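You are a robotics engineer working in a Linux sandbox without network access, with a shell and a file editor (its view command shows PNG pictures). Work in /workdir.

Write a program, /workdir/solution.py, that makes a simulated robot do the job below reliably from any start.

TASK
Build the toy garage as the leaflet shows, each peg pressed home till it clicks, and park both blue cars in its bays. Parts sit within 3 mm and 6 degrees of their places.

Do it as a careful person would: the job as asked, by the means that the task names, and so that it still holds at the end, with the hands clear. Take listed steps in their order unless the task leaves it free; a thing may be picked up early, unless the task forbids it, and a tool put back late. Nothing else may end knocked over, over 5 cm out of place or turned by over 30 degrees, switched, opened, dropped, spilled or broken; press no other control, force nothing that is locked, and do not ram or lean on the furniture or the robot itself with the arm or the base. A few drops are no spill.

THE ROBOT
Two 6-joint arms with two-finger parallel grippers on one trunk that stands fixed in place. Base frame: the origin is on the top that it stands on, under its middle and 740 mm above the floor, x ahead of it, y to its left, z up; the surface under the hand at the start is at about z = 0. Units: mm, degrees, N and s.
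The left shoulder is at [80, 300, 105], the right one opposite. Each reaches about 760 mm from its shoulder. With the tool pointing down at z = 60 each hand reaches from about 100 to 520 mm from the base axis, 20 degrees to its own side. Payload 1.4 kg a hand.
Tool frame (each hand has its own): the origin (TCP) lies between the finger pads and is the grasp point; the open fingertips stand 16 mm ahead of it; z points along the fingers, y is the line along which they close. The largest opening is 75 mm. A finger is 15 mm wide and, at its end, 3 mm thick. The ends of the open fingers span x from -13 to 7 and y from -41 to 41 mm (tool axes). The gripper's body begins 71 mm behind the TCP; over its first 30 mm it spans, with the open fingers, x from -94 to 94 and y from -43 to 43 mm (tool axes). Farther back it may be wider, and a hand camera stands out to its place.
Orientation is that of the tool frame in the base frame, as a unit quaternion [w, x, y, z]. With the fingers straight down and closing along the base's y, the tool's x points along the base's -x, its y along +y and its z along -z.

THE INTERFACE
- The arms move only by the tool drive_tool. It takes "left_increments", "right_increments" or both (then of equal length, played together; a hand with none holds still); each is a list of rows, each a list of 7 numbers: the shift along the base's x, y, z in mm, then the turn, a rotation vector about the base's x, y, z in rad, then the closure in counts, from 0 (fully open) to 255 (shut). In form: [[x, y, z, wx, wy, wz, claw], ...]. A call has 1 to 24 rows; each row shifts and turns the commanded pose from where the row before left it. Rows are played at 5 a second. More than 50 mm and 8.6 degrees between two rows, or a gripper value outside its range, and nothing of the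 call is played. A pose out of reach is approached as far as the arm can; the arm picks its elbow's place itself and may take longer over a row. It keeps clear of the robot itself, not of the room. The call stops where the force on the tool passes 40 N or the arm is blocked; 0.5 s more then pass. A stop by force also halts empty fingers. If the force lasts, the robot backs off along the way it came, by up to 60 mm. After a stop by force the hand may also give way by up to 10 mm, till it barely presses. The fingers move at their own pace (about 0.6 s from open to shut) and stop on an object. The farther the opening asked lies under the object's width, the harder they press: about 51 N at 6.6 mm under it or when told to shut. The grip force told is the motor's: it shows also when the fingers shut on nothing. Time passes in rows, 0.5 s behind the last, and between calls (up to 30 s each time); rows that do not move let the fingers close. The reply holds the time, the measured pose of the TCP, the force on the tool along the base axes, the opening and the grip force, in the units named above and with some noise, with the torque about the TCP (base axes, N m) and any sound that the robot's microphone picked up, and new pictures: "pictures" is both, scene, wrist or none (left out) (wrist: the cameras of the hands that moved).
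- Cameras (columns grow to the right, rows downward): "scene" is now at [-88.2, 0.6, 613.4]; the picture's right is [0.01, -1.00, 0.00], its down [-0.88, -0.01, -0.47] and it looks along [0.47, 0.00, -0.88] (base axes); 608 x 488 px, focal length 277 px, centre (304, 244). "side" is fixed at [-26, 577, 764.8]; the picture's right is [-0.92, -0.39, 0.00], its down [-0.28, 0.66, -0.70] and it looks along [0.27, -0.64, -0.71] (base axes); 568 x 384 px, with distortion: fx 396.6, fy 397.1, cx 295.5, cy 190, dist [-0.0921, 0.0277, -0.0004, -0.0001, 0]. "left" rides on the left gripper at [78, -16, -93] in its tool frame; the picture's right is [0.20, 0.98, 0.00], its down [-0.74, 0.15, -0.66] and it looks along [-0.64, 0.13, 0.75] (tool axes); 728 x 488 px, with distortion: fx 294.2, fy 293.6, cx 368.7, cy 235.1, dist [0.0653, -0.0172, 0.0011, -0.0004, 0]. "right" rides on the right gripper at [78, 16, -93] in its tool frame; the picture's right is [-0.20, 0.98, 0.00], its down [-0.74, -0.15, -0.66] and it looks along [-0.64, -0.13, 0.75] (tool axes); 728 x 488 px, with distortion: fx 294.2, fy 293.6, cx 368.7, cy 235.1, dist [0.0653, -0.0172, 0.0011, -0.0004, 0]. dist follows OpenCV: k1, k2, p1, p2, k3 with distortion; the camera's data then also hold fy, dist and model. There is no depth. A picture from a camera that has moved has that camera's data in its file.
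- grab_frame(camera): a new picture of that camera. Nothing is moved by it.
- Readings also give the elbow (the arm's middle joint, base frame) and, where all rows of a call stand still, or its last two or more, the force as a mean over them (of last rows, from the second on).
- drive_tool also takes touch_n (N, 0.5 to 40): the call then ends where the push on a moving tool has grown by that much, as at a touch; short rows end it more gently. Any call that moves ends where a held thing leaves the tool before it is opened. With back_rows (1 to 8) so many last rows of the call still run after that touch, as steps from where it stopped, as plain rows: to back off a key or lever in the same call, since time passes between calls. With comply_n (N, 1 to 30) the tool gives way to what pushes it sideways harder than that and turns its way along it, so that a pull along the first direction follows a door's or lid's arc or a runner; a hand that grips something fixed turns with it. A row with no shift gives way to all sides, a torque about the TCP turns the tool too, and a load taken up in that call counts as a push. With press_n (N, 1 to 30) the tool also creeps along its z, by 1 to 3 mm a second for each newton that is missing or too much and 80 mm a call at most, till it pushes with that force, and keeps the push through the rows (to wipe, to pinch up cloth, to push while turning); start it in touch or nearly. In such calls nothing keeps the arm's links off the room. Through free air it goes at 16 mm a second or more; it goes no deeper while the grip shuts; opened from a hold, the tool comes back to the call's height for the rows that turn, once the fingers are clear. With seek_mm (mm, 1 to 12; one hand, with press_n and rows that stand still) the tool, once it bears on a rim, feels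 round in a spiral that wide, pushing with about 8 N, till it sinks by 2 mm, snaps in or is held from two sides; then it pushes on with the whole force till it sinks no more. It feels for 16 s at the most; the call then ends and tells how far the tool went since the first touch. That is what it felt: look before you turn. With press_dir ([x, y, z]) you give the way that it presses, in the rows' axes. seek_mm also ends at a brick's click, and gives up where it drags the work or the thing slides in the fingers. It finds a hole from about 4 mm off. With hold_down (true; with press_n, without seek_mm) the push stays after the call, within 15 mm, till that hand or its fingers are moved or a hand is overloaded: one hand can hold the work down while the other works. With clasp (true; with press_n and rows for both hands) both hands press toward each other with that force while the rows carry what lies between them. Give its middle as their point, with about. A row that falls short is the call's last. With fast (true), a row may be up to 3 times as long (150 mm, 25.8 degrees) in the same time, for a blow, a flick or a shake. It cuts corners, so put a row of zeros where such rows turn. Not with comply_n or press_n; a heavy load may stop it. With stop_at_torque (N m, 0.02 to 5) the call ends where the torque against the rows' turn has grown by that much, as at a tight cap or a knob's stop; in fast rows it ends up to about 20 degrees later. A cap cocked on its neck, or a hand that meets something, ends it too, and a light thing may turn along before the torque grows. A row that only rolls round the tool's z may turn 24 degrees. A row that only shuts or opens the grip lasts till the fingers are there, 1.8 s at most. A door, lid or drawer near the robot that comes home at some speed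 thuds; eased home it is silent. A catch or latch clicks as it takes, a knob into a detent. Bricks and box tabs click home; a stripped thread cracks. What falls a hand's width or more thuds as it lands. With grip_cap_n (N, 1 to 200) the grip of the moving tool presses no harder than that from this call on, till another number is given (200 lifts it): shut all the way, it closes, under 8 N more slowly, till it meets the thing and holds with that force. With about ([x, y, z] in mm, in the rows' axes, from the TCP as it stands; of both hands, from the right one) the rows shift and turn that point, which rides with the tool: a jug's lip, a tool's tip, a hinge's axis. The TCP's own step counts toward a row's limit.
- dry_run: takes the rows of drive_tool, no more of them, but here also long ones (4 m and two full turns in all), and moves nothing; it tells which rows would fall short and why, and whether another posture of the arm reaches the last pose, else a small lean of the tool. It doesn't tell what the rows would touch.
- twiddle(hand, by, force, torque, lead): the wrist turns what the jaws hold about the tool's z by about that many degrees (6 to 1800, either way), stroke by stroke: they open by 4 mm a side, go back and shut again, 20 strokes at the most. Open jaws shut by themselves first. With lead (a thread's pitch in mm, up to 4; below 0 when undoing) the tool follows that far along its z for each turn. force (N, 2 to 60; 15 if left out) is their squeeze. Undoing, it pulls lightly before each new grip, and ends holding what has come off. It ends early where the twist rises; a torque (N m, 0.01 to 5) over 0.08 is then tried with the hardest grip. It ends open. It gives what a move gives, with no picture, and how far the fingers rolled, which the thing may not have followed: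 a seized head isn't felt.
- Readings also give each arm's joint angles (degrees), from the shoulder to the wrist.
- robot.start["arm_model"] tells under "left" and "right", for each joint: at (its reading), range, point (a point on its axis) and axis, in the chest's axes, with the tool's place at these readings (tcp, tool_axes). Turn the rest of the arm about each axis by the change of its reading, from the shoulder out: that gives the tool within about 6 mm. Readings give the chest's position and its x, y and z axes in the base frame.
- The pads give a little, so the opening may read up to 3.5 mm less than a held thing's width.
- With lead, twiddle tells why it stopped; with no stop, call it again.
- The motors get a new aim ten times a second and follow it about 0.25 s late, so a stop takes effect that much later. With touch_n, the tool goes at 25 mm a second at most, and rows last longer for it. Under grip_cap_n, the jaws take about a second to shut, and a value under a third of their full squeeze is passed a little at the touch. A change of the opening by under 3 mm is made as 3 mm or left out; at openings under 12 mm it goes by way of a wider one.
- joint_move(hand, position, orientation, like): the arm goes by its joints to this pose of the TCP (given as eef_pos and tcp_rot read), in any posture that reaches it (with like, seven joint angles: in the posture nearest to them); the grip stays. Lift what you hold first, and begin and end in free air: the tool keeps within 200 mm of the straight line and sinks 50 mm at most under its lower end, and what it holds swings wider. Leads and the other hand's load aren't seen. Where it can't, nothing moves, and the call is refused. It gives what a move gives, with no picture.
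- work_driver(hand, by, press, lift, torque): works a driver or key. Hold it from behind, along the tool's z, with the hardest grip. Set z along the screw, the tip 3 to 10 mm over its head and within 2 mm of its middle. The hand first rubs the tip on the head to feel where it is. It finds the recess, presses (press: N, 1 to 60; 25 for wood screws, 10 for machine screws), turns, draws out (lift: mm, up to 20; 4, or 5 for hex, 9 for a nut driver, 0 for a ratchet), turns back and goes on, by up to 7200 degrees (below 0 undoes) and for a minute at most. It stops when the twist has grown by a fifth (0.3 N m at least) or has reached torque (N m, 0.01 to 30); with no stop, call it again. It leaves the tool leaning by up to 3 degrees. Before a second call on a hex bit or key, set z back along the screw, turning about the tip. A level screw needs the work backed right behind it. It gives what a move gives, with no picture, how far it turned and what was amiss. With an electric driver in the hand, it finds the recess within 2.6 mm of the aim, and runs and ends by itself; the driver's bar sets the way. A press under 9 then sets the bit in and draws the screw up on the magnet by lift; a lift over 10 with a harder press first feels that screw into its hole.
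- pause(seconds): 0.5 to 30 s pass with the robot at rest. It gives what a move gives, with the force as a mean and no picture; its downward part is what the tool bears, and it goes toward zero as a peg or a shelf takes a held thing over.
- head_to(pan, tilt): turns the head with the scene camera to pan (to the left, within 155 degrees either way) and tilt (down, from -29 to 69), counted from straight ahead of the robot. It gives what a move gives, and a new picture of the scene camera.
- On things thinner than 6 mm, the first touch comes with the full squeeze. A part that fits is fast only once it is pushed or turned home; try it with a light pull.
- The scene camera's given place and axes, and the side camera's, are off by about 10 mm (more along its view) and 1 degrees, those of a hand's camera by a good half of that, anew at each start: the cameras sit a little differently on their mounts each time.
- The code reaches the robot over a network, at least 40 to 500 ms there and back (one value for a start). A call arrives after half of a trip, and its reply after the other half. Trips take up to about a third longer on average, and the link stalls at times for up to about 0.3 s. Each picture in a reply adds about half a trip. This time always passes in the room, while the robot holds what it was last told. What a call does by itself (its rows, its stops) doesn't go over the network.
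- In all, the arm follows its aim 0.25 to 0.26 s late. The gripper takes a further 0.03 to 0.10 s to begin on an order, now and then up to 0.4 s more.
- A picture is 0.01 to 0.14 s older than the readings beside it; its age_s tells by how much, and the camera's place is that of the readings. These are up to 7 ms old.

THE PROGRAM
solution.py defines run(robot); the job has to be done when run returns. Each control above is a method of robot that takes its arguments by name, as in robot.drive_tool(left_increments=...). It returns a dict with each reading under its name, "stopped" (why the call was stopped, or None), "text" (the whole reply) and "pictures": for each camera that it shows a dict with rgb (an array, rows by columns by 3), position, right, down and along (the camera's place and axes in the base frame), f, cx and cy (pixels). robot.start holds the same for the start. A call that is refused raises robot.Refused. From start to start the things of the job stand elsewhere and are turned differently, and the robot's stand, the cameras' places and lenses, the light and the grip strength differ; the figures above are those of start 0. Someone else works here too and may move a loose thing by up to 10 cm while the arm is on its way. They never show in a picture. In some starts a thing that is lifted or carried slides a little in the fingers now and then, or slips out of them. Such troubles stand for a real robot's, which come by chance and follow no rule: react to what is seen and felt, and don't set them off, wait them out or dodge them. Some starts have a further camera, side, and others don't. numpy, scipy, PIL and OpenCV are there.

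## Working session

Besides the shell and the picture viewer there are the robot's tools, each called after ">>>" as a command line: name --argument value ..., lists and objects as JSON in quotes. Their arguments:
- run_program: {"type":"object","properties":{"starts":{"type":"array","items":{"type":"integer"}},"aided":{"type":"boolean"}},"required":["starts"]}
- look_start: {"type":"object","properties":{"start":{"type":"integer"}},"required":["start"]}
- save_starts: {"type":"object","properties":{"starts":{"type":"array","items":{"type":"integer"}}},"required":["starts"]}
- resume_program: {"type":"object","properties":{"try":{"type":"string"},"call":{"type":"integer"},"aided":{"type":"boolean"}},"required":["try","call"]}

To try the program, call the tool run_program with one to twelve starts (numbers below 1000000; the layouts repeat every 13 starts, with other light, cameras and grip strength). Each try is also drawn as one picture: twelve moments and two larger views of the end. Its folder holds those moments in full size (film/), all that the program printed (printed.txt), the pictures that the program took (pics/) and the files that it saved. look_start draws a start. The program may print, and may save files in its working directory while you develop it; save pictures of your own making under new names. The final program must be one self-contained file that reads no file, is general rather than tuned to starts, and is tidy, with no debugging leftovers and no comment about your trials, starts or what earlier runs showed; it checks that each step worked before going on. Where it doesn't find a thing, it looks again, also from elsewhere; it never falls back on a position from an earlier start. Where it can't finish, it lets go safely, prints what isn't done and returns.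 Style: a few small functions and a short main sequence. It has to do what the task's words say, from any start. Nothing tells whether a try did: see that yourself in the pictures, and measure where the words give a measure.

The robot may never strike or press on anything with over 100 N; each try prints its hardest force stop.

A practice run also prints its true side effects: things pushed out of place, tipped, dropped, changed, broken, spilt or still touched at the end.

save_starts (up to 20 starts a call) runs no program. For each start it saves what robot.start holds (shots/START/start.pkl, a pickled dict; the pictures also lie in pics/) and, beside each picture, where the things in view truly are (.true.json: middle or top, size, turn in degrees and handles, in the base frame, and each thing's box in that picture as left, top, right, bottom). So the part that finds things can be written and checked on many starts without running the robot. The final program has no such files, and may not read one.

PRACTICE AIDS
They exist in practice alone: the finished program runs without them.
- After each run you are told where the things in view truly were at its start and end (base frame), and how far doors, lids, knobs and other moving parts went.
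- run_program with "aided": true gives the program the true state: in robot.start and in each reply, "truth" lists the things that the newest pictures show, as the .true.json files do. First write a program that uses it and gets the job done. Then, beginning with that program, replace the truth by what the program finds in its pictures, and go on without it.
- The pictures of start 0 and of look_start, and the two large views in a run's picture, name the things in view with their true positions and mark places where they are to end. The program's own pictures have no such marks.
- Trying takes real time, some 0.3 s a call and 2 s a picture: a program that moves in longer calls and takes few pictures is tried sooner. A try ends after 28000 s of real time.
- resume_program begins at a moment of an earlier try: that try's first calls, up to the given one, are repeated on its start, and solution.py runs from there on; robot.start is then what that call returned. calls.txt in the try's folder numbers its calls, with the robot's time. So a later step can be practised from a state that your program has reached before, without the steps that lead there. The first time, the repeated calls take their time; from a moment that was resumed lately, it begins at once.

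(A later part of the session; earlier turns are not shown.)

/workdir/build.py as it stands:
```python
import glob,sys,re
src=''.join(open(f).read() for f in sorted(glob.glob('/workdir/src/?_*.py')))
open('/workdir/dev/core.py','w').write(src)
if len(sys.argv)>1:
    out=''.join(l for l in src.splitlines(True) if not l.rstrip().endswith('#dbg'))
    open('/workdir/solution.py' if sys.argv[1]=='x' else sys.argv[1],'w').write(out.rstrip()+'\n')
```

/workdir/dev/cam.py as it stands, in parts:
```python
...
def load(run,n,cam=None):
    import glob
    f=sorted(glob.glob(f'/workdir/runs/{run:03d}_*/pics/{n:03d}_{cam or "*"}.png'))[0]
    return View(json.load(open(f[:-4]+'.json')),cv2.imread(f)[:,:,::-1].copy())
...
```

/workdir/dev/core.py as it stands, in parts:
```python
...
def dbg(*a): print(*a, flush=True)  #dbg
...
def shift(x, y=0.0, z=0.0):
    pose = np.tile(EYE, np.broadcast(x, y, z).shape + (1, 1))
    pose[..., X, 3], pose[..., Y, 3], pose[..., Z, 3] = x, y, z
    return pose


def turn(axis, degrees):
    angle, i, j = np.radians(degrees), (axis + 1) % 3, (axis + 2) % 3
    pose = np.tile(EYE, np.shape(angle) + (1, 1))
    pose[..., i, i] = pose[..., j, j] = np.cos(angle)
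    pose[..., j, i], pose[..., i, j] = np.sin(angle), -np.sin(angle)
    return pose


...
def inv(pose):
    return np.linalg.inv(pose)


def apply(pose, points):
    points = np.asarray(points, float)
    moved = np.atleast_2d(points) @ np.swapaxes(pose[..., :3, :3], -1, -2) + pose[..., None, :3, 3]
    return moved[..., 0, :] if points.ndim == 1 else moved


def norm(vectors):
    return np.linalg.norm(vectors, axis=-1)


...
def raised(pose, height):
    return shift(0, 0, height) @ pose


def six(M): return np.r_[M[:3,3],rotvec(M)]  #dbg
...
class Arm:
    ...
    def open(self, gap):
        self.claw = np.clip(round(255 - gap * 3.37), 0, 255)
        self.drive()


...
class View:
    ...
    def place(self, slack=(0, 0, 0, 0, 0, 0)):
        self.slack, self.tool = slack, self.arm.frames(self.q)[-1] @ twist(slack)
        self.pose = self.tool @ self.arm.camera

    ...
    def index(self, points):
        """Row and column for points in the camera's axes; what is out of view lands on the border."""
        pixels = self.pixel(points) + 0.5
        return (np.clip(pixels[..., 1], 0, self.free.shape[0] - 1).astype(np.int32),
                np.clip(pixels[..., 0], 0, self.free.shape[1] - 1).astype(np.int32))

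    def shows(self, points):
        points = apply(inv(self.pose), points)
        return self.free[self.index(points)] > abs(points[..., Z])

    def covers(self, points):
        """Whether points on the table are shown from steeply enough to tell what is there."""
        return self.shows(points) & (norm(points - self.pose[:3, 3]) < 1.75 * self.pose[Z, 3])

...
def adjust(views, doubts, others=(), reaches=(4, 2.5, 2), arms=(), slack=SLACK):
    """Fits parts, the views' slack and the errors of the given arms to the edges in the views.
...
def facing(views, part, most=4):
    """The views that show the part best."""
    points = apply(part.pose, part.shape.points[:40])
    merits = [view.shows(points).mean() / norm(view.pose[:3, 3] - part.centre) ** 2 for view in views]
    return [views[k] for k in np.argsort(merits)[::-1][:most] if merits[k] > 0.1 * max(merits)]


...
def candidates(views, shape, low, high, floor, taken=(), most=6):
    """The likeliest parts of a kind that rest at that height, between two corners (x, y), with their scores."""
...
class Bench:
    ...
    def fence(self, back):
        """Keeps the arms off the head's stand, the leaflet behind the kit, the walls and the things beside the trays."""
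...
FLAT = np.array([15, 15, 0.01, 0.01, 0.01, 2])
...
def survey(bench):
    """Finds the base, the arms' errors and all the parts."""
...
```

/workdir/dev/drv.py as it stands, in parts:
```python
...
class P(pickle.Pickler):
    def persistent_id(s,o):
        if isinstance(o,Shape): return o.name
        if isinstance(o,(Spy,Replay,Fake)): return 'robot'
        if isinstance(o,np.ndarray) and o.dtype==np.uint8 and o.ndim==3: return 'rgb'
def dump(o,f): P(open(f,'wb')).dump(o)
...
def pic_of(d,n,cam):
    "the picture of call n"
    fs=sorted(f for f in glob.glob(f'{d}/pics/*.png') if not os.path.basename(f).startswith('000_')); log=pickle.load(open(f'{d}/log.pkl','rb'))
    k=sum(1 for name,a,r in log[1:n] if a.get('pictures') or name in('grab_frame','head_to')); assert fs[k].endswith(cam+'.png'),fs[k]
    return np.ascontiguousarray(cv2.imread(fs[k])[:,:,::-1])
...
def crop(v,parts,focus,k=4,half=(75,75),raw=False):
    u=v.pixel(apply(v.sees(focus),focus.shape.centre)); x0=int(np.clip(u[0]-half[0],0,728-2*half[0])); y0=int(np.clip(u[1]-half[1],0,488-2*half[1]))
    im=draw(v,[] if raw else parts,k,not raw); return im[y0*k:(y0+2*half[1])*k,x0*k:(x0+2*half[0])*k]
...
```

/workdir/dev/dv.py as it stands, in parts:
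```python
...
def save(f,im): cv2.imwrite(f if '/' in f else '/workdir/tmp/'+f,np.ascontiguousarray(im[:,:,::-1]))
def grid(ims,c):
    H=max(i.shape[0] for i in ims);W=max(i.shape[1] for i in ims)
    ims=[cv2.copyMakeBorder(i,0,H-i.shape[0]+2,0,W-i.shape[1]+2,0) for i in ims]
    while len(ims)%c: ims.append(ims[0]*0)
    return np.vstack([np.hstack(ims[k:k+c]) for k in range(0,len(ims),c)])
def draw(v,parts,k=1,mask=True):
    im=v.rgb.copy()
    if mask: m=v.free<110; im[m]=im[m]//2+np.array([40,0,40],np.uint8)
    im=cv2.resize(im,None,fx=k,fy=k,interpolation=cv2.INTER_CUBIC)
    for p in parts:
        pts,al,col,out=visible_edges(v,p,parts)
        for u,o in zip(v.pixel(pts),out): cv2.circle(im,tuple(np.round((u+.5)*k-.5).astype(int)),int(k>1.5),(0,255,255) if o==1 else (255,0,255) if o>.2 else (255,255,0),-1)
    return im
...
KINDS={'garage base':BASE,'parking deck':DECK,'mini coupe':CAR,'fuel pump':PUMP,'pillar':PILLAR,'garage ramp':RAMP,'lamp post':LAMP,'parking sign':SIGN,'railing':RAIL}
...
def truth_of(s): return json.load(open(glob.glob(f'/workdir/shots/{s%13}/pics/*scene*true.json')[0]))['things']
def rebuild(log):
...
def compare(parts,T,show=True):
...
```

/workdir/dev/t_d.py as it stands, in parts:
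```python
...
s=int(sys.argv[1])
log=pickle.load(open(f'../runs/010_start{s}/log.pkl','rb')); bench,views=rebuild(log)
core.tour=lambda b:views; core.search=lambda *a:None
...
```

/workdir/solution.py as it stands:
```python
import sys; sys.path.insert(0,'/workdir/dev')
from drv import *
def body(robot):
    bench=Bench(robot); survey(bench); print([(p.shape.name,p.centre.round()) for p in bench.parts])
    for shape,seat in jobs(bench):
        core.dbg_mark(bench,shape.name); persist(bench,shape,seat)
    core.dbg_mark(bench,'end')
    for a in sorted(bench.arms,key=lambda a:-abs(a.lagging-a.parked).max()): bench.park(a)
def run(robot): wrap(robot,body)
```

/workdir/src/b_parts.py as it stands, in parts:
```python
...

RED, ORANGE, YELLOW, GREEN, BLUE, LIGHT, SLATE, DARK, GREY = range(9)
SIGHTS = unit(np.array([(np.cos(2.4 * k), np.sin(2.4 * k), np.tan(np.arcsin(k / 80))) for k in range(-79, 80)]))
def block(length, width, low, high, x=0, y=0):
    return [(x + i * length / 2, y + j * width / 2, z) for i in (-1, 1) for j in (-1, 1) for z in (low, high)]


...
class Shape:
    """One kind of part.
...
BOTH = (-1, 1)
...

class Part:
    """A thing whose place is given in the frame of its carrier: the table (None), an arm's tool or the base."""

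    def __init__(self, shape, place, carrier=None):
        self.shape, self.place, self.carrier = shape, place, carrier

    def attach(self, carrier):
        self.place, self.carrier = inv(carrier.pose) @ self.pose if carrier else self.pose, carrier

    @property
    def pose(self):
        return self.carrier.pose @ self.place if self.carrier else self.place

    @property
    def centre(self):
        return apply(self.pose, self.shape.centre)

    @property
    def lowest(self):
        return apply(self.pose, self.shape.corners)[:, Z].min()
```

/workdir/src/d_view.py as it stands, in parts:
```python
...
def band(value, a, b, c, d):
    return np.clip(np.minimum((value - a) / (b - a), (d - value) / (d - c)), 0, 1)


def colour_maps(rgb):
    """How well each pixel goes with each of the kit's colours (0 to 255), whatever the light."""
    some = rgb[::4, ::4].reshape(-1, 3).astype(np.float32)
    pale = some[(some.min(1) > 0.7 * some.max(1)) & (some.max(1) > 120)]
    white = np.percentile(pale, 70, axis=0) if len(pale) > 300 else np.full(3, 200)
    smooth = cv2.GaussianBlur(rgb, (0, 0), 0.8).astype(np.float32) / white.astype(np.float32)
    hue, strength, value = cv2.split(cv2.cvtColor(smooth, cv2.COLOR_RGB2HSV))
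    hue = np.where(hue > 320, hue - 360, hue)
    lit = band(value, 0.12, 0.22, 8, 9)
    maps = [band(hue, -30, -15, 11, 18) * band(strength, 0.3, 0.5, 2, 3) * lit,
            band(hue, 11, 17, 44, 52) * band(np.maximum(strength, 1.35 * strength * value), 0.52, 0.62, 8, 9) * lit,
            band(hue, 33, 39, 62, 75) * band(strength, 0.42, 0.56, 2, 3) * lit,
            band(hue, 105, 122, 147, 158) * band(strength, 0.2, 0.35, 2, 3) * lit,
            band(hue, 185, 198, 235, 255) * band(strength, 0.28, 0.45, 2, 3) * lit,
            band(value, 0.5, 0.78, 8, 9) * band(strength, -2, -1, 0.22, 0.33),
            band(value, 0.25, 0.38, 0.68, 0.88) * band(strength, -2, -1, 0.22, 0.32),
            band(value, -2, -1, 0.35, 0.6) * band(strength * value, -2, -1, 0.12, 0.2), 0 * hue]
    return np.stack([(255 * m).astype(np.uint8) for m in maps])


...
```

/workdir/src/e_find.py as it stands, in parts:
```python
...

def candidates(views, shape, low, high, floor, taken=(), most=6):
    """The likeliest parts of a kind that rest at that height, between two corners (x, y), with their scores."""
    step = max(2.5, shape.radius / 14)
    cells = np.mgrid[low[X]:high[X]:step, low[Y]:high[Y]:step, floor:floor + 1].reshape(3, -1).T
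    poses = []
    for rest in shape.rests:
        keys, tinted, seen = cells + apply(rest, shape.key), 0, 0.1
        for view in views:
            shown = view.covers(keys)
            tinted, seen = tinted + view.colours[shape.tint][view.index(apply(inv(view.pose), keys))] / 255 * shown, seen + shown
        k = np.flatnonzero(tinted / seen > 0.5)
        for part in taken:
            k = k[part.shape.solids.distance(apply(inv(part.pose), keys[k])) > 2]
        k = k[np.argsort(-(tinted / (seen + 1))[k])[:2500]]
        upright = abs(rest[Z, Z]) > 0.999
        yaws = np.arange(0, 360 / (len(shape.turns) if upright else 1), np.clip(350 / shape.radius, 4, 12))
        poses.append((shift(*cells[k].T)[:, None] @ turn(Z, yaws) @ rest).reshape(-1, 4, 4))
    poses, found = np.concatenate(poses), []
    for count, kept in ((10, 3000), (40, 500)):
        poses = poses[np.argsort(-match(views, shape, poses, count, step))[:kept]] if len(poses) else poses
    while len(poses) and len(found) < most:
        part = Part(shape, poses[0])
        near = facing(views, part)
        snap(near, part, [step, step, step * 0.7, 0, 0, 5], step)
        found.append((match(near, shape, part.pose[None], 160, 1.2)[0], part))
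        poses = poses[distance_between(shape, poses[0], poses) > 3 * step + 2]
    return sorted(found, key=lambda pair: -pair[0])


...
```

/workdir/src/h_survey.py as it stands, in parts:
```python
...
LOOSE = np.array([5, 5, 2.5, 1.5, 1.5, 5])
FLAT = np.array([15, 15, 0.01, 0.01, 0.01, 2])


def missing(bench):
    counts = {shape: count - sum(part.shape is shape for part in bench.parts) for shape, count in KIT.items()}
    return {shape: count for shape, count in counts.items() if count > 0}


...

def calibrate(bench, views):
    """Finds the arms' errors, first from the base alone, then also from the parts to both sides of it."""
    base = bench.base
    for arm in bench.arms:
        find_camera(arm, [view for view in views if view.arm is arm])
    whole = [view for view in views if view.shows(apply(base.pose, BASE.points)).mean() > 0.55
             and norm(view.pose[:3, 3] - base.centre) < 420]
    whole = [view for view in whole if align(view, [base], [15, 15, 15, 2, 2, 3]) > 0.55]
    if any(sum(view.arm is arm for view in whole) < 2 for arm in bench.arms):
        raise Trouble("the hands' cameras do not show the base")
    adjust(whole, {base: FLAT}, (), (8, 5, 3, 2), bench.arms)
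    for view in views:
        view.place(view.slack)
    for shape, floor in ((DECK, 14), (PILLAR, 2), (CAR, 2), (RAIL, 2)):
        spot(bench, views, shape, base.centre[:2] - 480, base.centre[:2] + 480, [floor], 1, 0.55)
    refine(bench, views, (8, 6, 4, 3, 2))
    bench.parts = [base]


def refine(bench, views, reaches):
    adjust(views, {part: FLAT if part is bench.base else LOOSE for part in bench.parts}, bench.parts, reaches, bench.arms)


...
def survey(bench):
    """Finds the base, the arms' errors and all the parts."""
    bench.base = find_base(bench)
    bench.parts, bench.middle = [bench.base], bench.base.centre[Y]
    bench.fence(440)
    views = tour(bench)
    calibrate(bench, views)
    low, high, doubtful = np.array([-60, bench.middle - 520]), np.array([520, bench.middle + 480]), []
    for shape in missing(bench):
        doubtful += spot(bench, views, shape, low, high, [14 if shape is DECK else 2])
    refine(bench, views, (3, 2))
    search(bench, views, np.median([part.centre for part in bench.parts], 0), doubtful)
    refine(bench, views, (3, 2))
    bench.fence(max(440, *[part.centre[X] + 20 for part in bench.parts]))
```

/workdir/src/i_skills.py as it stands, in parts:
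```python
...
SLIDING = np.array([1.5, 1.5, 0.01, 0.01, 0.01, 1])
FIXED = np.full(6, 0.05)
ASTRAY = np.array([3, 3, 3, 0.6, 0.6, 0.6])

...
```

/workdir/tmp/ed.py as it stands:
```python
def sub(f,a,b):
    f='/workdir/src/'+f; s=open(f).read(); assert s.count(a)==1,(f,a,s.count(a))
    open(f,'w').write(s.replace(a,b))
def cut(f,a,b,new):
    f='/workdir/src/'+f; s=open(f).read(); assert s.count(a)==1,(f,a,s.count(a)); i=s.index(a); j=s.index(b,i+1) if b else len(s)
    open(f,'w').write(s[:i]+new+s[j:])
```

View /workdir/tmp/r.png

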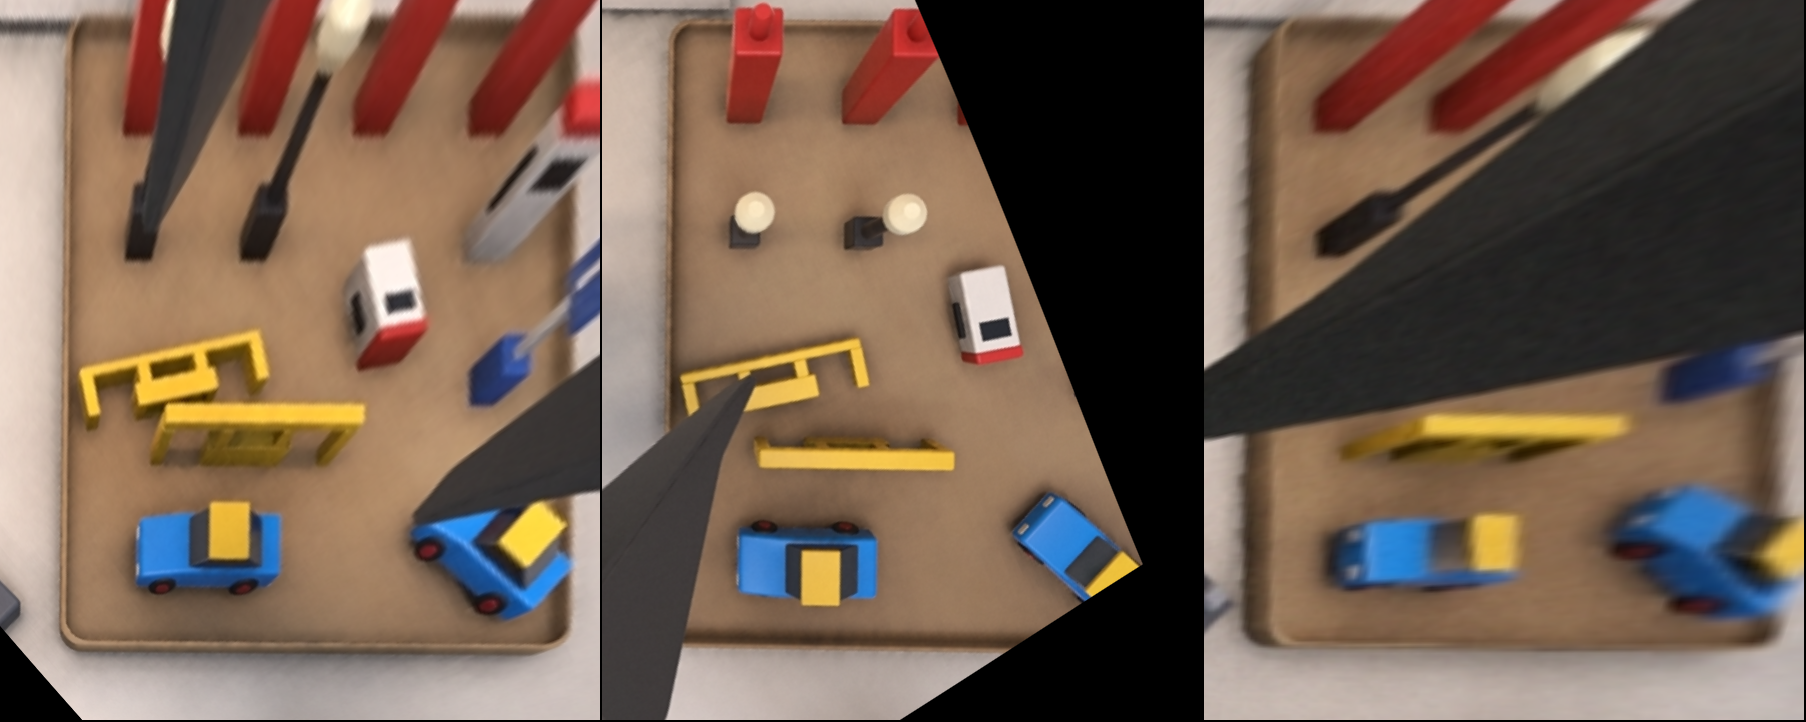

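View /workdir/tmp/l.png

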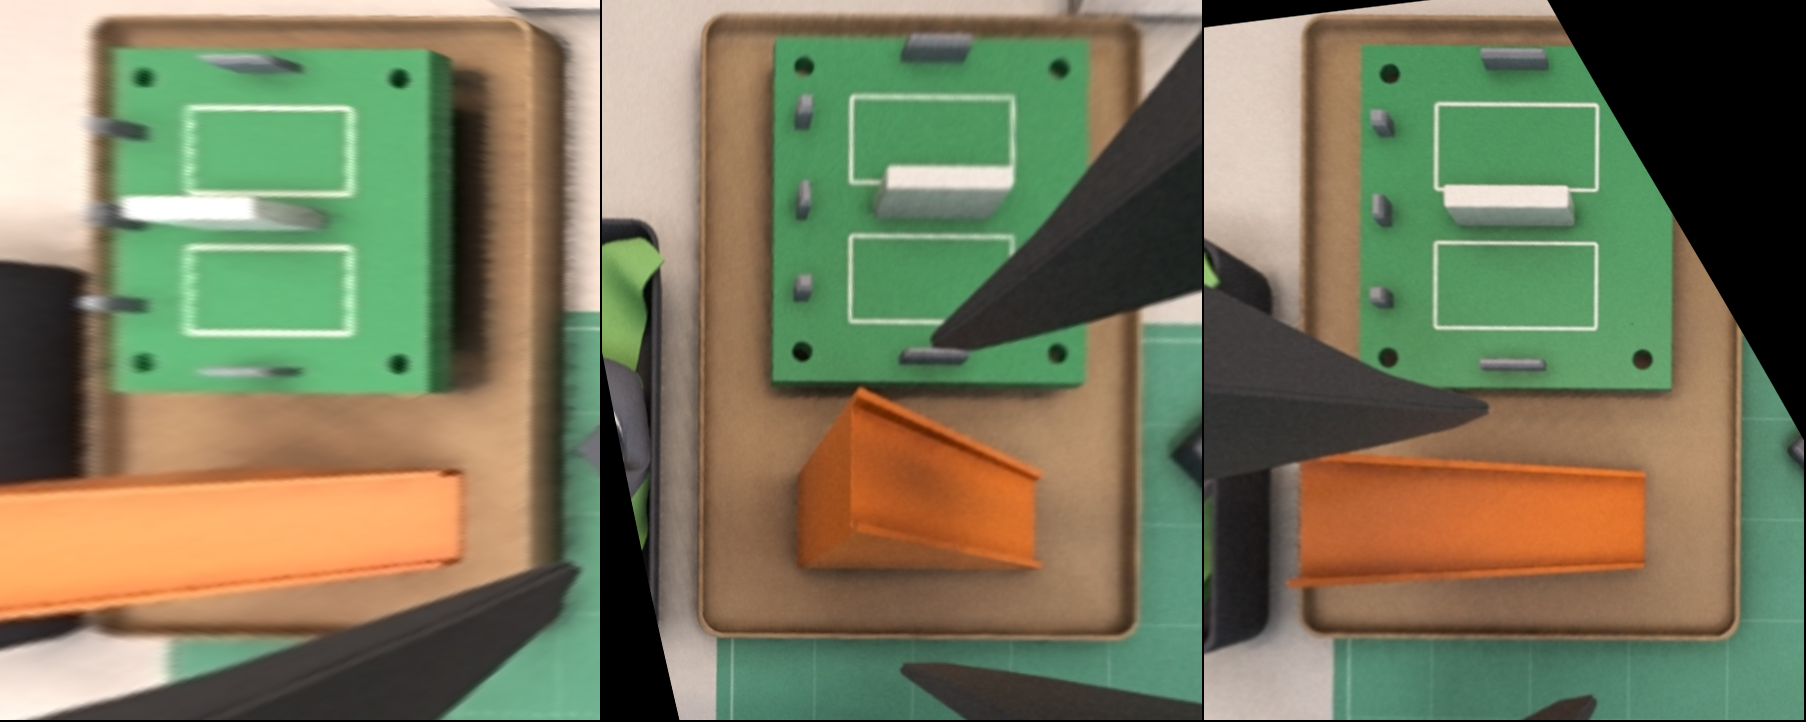

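```bash
cd /workdir; python - <<'E'
import sys; sys.path.insert(0,'tmp')
from ed import *
sub('b_parts.py',"RED, ORANGE, YELLOW, GREEN, BLUE, LIGHT, SLATE, DARK, GREY = range(9)","RED, ORANGE, YELLOW, GREEN, BLUE, BROWN, LIGHT, SLATE, DARK, GREY = range(10)")
sub('b_parts.py',"\n\nclass Part:",'''

def tray(length, width, rim=12):
    return Shape('tray', [(block(length - 6, width - 6, 0, 1), BROWN, 0),
                          *[(block(3, width - 6, 0, rim, s * (length - 3) / 2), BROWN, 1) for s in BOTH],
                          *[(block(length - 6, 3, 0, rim, 0, s * (width - 3) / 2), BROWN, 1) for s in BOTH]],
                 key=(0, 0, 0.5), symmetry=2, step=10)


TRAYS = [tray(312, 220), tray(312, 254)]


class Part:''')
sub('d_view.py',"            band(value, 0.5, 0.78, 8, 9) * band(strength, -2, -1, 0.22, 0.33),","            band(hue, 12, 20, 42, 50) * band(strength, 0.17, 0.27, 0.62, 0.72) * lit,\n            band(value, 0.5, 0.78, 8, 9) * band(strength, -2, -1, 0.22, 0.33),")
E
python build.py; cd dev; cat > t_e.py <<'E'
from drv import *
ims=[]
for s in (0,1,2,3,4,6,7,8,9,11,12,5):
    log=pickle.load(open(f'../runs/010_start{s}/log.pkl','rb'))
    ps=[p for n,k,r in log[1:] for p in r['pictures'].values()]
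    for p in (ps[5],ps[-2]):
        c=colour_maps(p['rgb']); ims.append(cv2.resize(np.hstack([p['rgb'],np.repeat(c[BROWN][...,None],3,2)]),None,fx=.28,fy=.28,interpolation=cv2.INTER_AREA))
save('a.png',grid(ims,4))
E
python t_e.py
```

```text
(no output)
```

View /workdir/tmp/a.png

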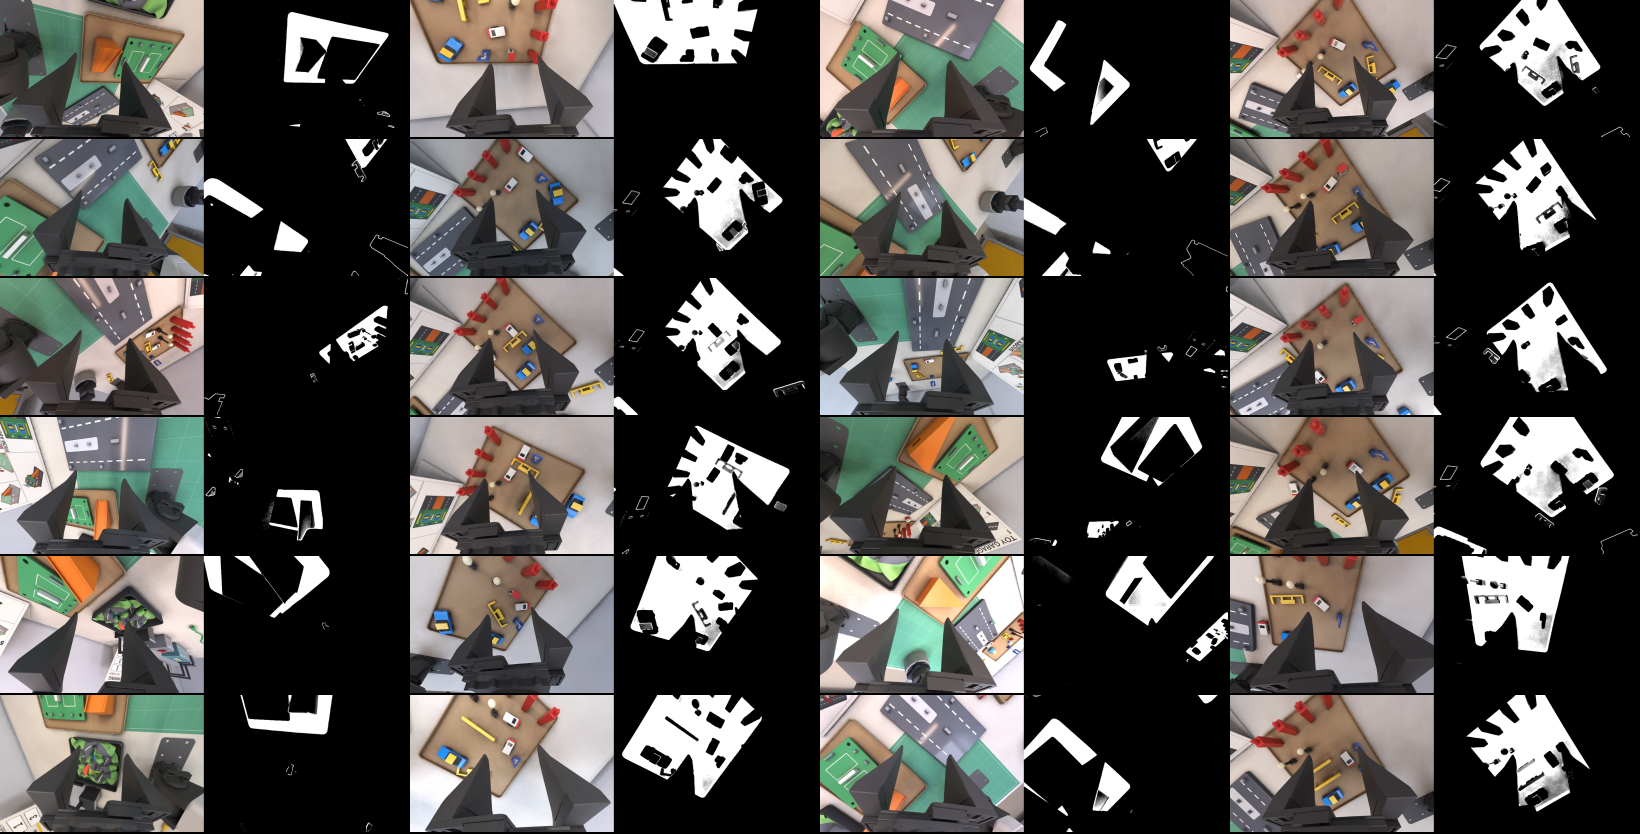

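```bash
cd /workdir; python - <<'E'
import sys; sys.path.insert(0,'tmp')
from ed import *
sub('b_parts.py',"key=(0, 0, 0.5), symmetry=2, step=10)","key=(16 - length / 2, 0, 0.5), symmetry=2, step=10)")
sub('b_parts.py',"[tray(312, 220), tray(312, 254)]","[tray(312, 254), tray(312, 220)]")
E
python build.py; cd dev; cat > t_f.py <<'E'
from drv import *
for s in map(int,sys.argv[1:]):
    log=pickle.load(open(f'../runs/010_start{s}/log.pkl','rb')); bench,views=rebuild(log)
    core.tour=lambda b:views; core.search=lambda *a:None
    survey(bench); low, high = np.array([-60, bench.middle - 520]), np.array([520, bench.middle + 480])
    for shape in TRAYS:
        t=time.time(); f=candidates(views,shape,low,high,0,bench.parts,3)
        p=f[0][1]; p.place=raised(p.place,-p.place[2,3]); r=adjust([copy.copy(v) for v in views],{p:FLAT},bench.parts,(8,5,3,2),slack=np.full(6,.01))
        print(s,[round(a,2) for a,b in f],six(p.place),r.values(),round(time.time()-t,1))
        out=[]
        for L,W,H in [(l,w,h) for l in (309,311,313,315) for w in shape.size[1]+np.array([-2,0,2,4]) for h in (10,12,14)]:
            q=Part(tray(L,W,H),p.place); r=adjust([copy.copy(v) for v in views],{q:FLAT},bench.parts,(3,2),slack=np.full(6,.01)); out.append((round(r[q][0],2),L,float(W),H))
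        print('   ',sorted(out)[::-1][:4],flush=True)
        bench.parts.append(p)
E
(python t_f.py 0 2 > ../tmp/f1.txt & python t_f.py 9 7 > ../tmp/f2.txt; wait); cat ../tmp/f1.txt ../tmp/f2.txt | sed 's/np.float64//g;s/np.int64//g'
```

```text
0 [(0.43), (0.37), (0.25)] [356.43 303.4   -0.01   0.01   0.    -0.1 ] dict_values([((0.4711815561959654), (694))]) 0.4
    [((0.61), 313, 254.0, 10), ((0.6), 313, 256.0, 10), ((0.58), 313, 252.0, 10), ((0.57), 311, 256.0, 10)]
0 [(0.46), (0.33), (0.28)] [ 352.24 -329.05    0.     -0.01   -0.    179.68] dict_values([((0.4304812834224599), (374))]) 0.4
    [((0.55), 309, 218.0, 14), ((0.53), 311, 222.0, 12), ((0.53), 309, 222.0, 12), ((0.53), 309, 220.0, 12)]
2 [(0.33), (0.32), (0.29)] [359.2  546.63  -0.     0.    -0.    88.97] dict_values([((0.3016453382084095), (547))]) 0.6
    [((0.39), 315, 254.0, 10), ((0.39), 315, 252.0, 10), ((0.37), 315, 256.0, 10), ((0.36), 315, 258.0, 10)]
2 [(0.38), (0.37), (0.27)] [507.16 -83.95   0.     0.     0.     0.17] dict_values([((0.18498659517426275), (373))]) 0.5
    [((0.23), 315, 218.0, 10), ((0.22), 315, 220.0, 10), ((0.22), 313, 218.0, 12), ((0.22), 313, 218.0, 10)]
9 [(0.4), (0.34), (0.23)] [ 350.77 -412.35   -0.      0.01   -0.     -0.22] dict_values([((0.5816876122082585), (557))]) 0.4
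    [((0.75), 311, 254.0, 10), ((0.73), 311, 252.0, 10), ((0.72), 313, 254.0, 10), ((0.71), 309, 254.0, 10)]
9 [(0.26), (0.23), (0.19)] [137.37 185.3   -0.     0.01  -0.01 174.75] dict_values([((0.36347517730496454), (564))]) 0.4
    [((0.38), 313, 218.0, 10), ((0.37), 315, 218.0, 10), ((0.36), 313, 220.0, 12), ((0.36), 311, 220.0, 10)]
7 [(0.37), (0.26), (0.22)] [336.34 426.63  -0.     0.    -0.     7.29] dict_values([((0.5562913907284768), (755))]) 0.6
    [((0.64), 309, 252.0, 10), ((0.62), 315, 252.0, 10), ((0.61), 315, 254.0, 10), ((0.61), 313, 252.0, 10)]
7 [(0.34), (0.32), (0.32)] [ 207.22 -172.74   -0.      0.     -0.01  179.93] dict_values([((0.18840579710144928), (483))]) 0.6
    [((0.26), 313, 222.0, 10), ((0.25), 313, 218.0, 10), ((0.25), 309, 222.0, 10), ((0.24), 311, 222.0, 10)]
```

```bash
cd /workdir; python - <<'E'
import sys; sys.path.insert(0,'tmp')
from ed import *
cut('b_parts.py',"def tray(length","class Part:",'''def tray(length, width):
    return Shape('tray', [(block(length - 6, width - 6, 0, 1), BROWN, 0),
                          *[(block(3, width - 6, 0, 10.5, s * (length - 3) / 2), BROWN, 1) for s in BOTH],
                          *[(block(length - 6, 3, 0, 10.5, 0, s * (width - 3) / 2), BROWN, 1) for s in BOTH]],
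                 key=(0, 0, 0.5), step=10)


TRAYS = [tray(312, 254), tray(312, 220)]


''')
sub('e_find.py','''        keys, tinted, seen = cells + apply(rest, shape.key), 0, 0.1
        for view in views:
            shown = view.covers(keys)
            tinted, seen = tinted + view.colours[shape.tint][view.index(apply(inv(view.pose), keys))] / 255 * shown, seen + shown
''','''        keys = cells + apply(rest, shape.key)
        tinted, seen = votes(views, shape.tint, keys)
''')
sub('e_find.py','''def candidates(''','''def votes(views, colour, points):
    """How many views show that colour at each of the points, and how many show it at all."""
    tinted, seen = np.zeros(len(points)), np.full(len(points), 0.1)
    for view in views:
        shown = view.covers(points)
        tinted += view.colours[colour][view.index(apply(inv(view.pose), points))] / 255 * shown
        seen += shown
    return tinted, seen


def candidates(''')
sub('h_survey.py','''def calibrate(''','''def spot_trays(bench, views, low, high):
    """Adds the trays to the bench, so that the fingers keep off their rims."""
    cells = np.mgrid[low[X]:high[X]:2, low[Y]:high[Y]:2, 9:10].transpose(1, 2, 3, 0)
    tinted, seen = votes(views, BROWN, cells.reshape(-1, 3))
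    brown = cv2.morphologyEx(np.uint8(tinted / seen > 0.55).reshape(cells.shape[:2]), cv2.MORPH_OPEN, np.ones((2, 2)))
    for blob in cv2.findContours(cv2.dilate(brown, np.ones((7, 7))), cv2.RETR_EXTERNAL, cv2.CHAIN_APPROX_SIMPLE)[0]:
        middle, sides, angle = cv2.minAreaRect(np.float32(low + 2 * blob[:, 0, ::-1] - 1))
        shape = min(TRAYS, key=lambda shape: abs(min(sides) - 12 - shape.size[Y]))
        dbg('  tray?', np.round(middle), np.round(sides), round(angle, 1)) if min(sides) > 100 else 0  #dbg
        if abs(np.sort(sides) - 12 - shape.size[[Y, X]]).max() < 40:
            bench.parts.append(Part(shape, shift(*middle) @ turn(Z, angle + 90 * (sides[0] < sides[1]))))
            r = \\  #dbg
            adjust([copy.copy(view) for view in views], {bench.parts[-1]: FLAT}, bench.parts, (10, 6, 3, 2), slack=FIXED)
            dbg('  tray', six(bench.parts[-1].place), list(r.values()))  #dbg


def calibrate('''.replace("r = \\  #dbg\n            adjust","adjust").replace(", list(r.values()))",")"))
sub('h_survey.py',"FLAT = np.array([15, 15, 0.01, 0.01, 0.01, 2])\n","FLAT = np.array([15, 15, 0.01, 0.01, 0.01, 2])\nFIXED = np.full(6, 0.05)\n")
sub('i_skills.py',"FIXED = np.full(6, 0.05)\n","")
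sub('h_survey.py',"    refine(bench, views, (3, 2))\n    bench.fence(max","    refine(bench, views, (3, 2))\n    spot_trays(bench, views, low, high + 20)\n    bench.fence(max")
E
python build.py; cd dev; cat > u10.py <<'E'
from drv import *
for s in map(int,sys.argv[1:]):
    log=pickle.load(open(f'../runs/010_start{s}/log.pkl','rb')); bench,views=rebuild(log); t=time.time()
    core.tour=lambda b:views; D=[]
    core.search=lambda b,v,n,d:D.extend(d)
    survey(bench); out,M=compare([p for p in bench.parts if p.shape not in TRAYS],truth_of(s),False); print(s,len(bench.parts),' '.join(f'{p.shape.name[:3]}{d:.0f}' for p,e,d in out),'| missing',{k.name:v for k,v in missing(bench).items()},'doubt',[(p.shape.name,round(min(norm(p.centre-t['centre']) for t in truth_of(s) if KINDS[t['name']] is p.shape))) for p in D],round(time.time()-t),flush=True)
    print('   trays (true frame)',[six(M@p.pose)[[0,1,5]]-[0,bench.middle,0] for p in bench.parts if p.shape in TRAYS])
    dump(bench,f'../tmp/b{s}.pkl')
    save(f'tr{s}.png',np.hstack([draw(max(views,key=lambda v:v.shows(apply(p.pose,p.shape.points)).sum()/norm(v.pose[:3,3]-p.centre)),[p]) for p in bench.parts if p.shape in TRAYS]))
E
sed -i "s/^SHAPES=.*/SHAPES={s.name:s for s in KINDS.values()}; SHAPES.update({f'tray{k}':s for k,s in enumerate(TRAYS)})/; s/if isinstance(o,Shape): return o.name/if isinstance(o,Shape): return next(k for k,v in SHAPES.items() if v is o)/" drv.py
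(python u10.py 0 1 2 3 4 5 > ../tmp/f1.txt 2>&1 & python u10.py 6 7 8 9 11 12 > ../tmp/f2.txt 2>&1; wait); cat ../tmp/f1.txt ../tmp/f2.txt | grep -v "  tray \[" | sed 's/array//g'
```

```text
  tray? [358. 287.] [234. 322.] 90.0
  tray? [ 354. -312.] [268. 328.] 89.3
0 18 bas3 dec3 ram3 pil3 pil2 pil2 pil2 car2 car1 sig2 rai1 rai1 pum2 pum2 lam1 lam1 | missing {} doubt [] 16
   trays (true frame) [([ 349.01,  299.85, -179.86]), ([ 349.17, -300.95,  179.85])]
  tray? [361. 493.] [234. 324.] 90.0
  tray? [ 357. -104.] [264. 324.] 90.0
1 18 bas2 dec2 ram2 pil2 pil1 pil1 pil1 car2 car1 sig1 rai1 rai2 pum1 pum5 lam1 lam1 | missing {} doubt [] 19
   trays (true frame) [([ 351.26,  269.68, -179.76]), ([ 350.24, -328.86, -179.92])]
  tray? [ 352. -100.] [326. 265.] 0.6
  tray? [346. 498.] [234. 326.] 90.0
2 18 bas2 dec3 ram4 pil1 pil2 pil2 pil2 car2 car1 sig1 rai1 rai2 pum1 pum4 lam1 lam1 | missing {} doubt [] 20
   trays (true frame) [([ 351.26, -316.71,    0.05]), ([ 350.17,  282.43, -179.92])]
  tray? [ 351. -111.] [264. 324.] 90.0
  tray? [329. 486.] [237. 325.] 89.2
3 18 bas2 dec3 ram3 pil1 pil1 pil1 pil2 car2 car74 sig1 rai1 rai1 pum1 pum1 lam0 lam0 | missing {} doubt [] 21
   trays (true frame) [([ 350.59, -302.92, -179.91]), ([327.96, 295.79, 179.59])]
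  tray? [ 358. -106.] [326. 266.] 0.8
  tray? [331. 480.] [236. 324.] 90.0
4 18 bas2 dec3 ram2 pil2 pil2 pil3 pil2 car1 car1 sig2 rai1 rai3 pum2 pum1 lam1 lam1 | missing {} doubt [] 20
   trays (true frame) [([ 351.56, -295.2 ,    0.13]), ([329.17, 292.81, 179.76])]
  tray? [ 345. -107.] [267. 327.] 89.5
  tray? [334. 492.] [269. 334.] 88.9
5 18 bas2 dec3 ram2 pil1 pil2 pil2 pil2 car2 car1 sig1 rai1 rai1 pum2 pum1 lam1 lam1 | missing {} doubt [] 20
   trays (true frame) [([ 351.26, -311.19,  179.98]), ([336.77, 287.28, 179.33])]
  tray? [297. -50.] [266. 324.] 90.0
  tray? [274. 566.] [279. 344.] 88.6
6 18 bas2 dec2 ram3 pil1 pil2 pil2 pil2 car4 car1 sig1 rai1 rai2 pum1 pum1 lam1 lam1 | missing {} doubt [] 20
   trays (true frame) [([ 301.58, -326.34,  179.95]), ([289.7 , 288.75, 178.34])]
  tray? [ 356. -155.] [266. 326.] 90.0
  tray? [340. 411.] [325. 237.] 6.7
7 18 bas3 dec3 ram3 pil2 pil2 pil1 pil1 car3 car1 sig1 rai1 rai1 pum1 pum2 lam1 lam1 | missing {} doubt [] 20
   trays (true frame) [([ 350.52, -281.02, -179.99]), ([333.5 , 287.18,   7.43])]
  tray? [ 343. -103.] [266. 324.] 90.0
  tray? [339. 493.] [328. 234.] 0.0
8 17 bas1 dec2 ram3 pil1 pil2 pil2 car2 car1 sig2 rai3 rai1 pum2 pum1 lam1 lam1 | missing {'pillar': 1} doubt [('pillar', 7), ('pillar', 7), ('pillar', 11)] 19
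   trays (true frame) [([ 351.06, -345.34,  179.86]), ([350.8 , 254.16,   0.08])]
  tray? [ 351. -409.] [268. 328.] 90.0
  tray? [325. 170.] [236. 325.] 86.2
9 17 bas4 dec4 ram4 pil2 pil2 pil1 pil1 car2 car1 sig2 rai1 rai3 pum2 pum1 lam1 | missing {'lamp': 1} doubt [] 17
   trays (true frame) [([ 350.9 , -318.33,  179.95]), ([322.11, 263.73, 176.51])]
  tray? [359.  87.] [234. 324.] 90.0
  tray? [ 358. -511.] [266. 326.] 90.0
11 15 bas2 dec3 pil2 pil1 pil2 pil2 car1 car2 sig1 rai1 pum2 pum1 lam1 | missing {'ramp': 1, 'railing': 1, 'lamp': 1} doubt [('ramp', 28), ('ramp', 6)] 17
   trays (true frame) [([350.19, 301.59, 179.94]), ([ 350.21, -297.09,  179.94])]
  tray? [ 351. -510.] [266. 324.] 90.0
  tray? [349.  88.] [234. 324.] 90.0
12 18 bas3 dec4 ram4 pil2 pil3 pil2 pil2 car4 car2 sig2 rai1 rai2 pum3 pum2 lam1 lam1 | missing {} doubt [] 18
   trays (true frame) [([ 351.66, -313.31,  179.85]), ([350.39, 285.55, 179.93])]
```

```bash
cd /workdir/dev; cat > t_g.py <<'E'
from drv import *
ims=[cv2.imread(f'../tmp/tr{s}.png')[:,:,::-1] for s in (5,6)]
s=3
log=pickle.load(open(f'../runs/010_start{s}/log.pkl','rb')); bench,views=rebuild(log)
core.tour=lambda b:views; core.search=lambda *a:None
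survey(bench)
cars=[p for p in bench.parts if p.shape is CAR]
for p in cars: print(p.centre,p.pose[2,2],p.quality)
print([(t['centre'],t['yaw'],t['tilt']) for t in truth_of(3) if 'coupe' in t['name']])
p=cars[1]
ims.append(np.hstack([crop(v,[p],p,2,(90,90)) for v in facing(views,p)]))
save('a.png',grid(ims,1))
E
python t_g.py
```

```text
  tray? [ 351. -111.] [264. 324.] 90.0
  tray [ 349.81 -112.33    0.01    0.      0.03 -179.94]
  tray? [329. 486.] [237. 325.] 89.2
  tray [327.57 486.4    0.    -0.01   0.   179.55]
[ 238.14 -161.64   16.2 ] 0.9999836558606525 (np.float64(0.5038261500455291), np.float64(0.8604651162790697), np.int64(4))
[219.38 -23.96  11.58] -0.9993131481871812 (np.float64(0.49732178259864585), np.float64(0.7098765432098766), np.int64(3))
[([221.0, -19.0, 17.0], -102.0, 0), ([240.0, -155.0, 17.0], -90.0, 0)]
```

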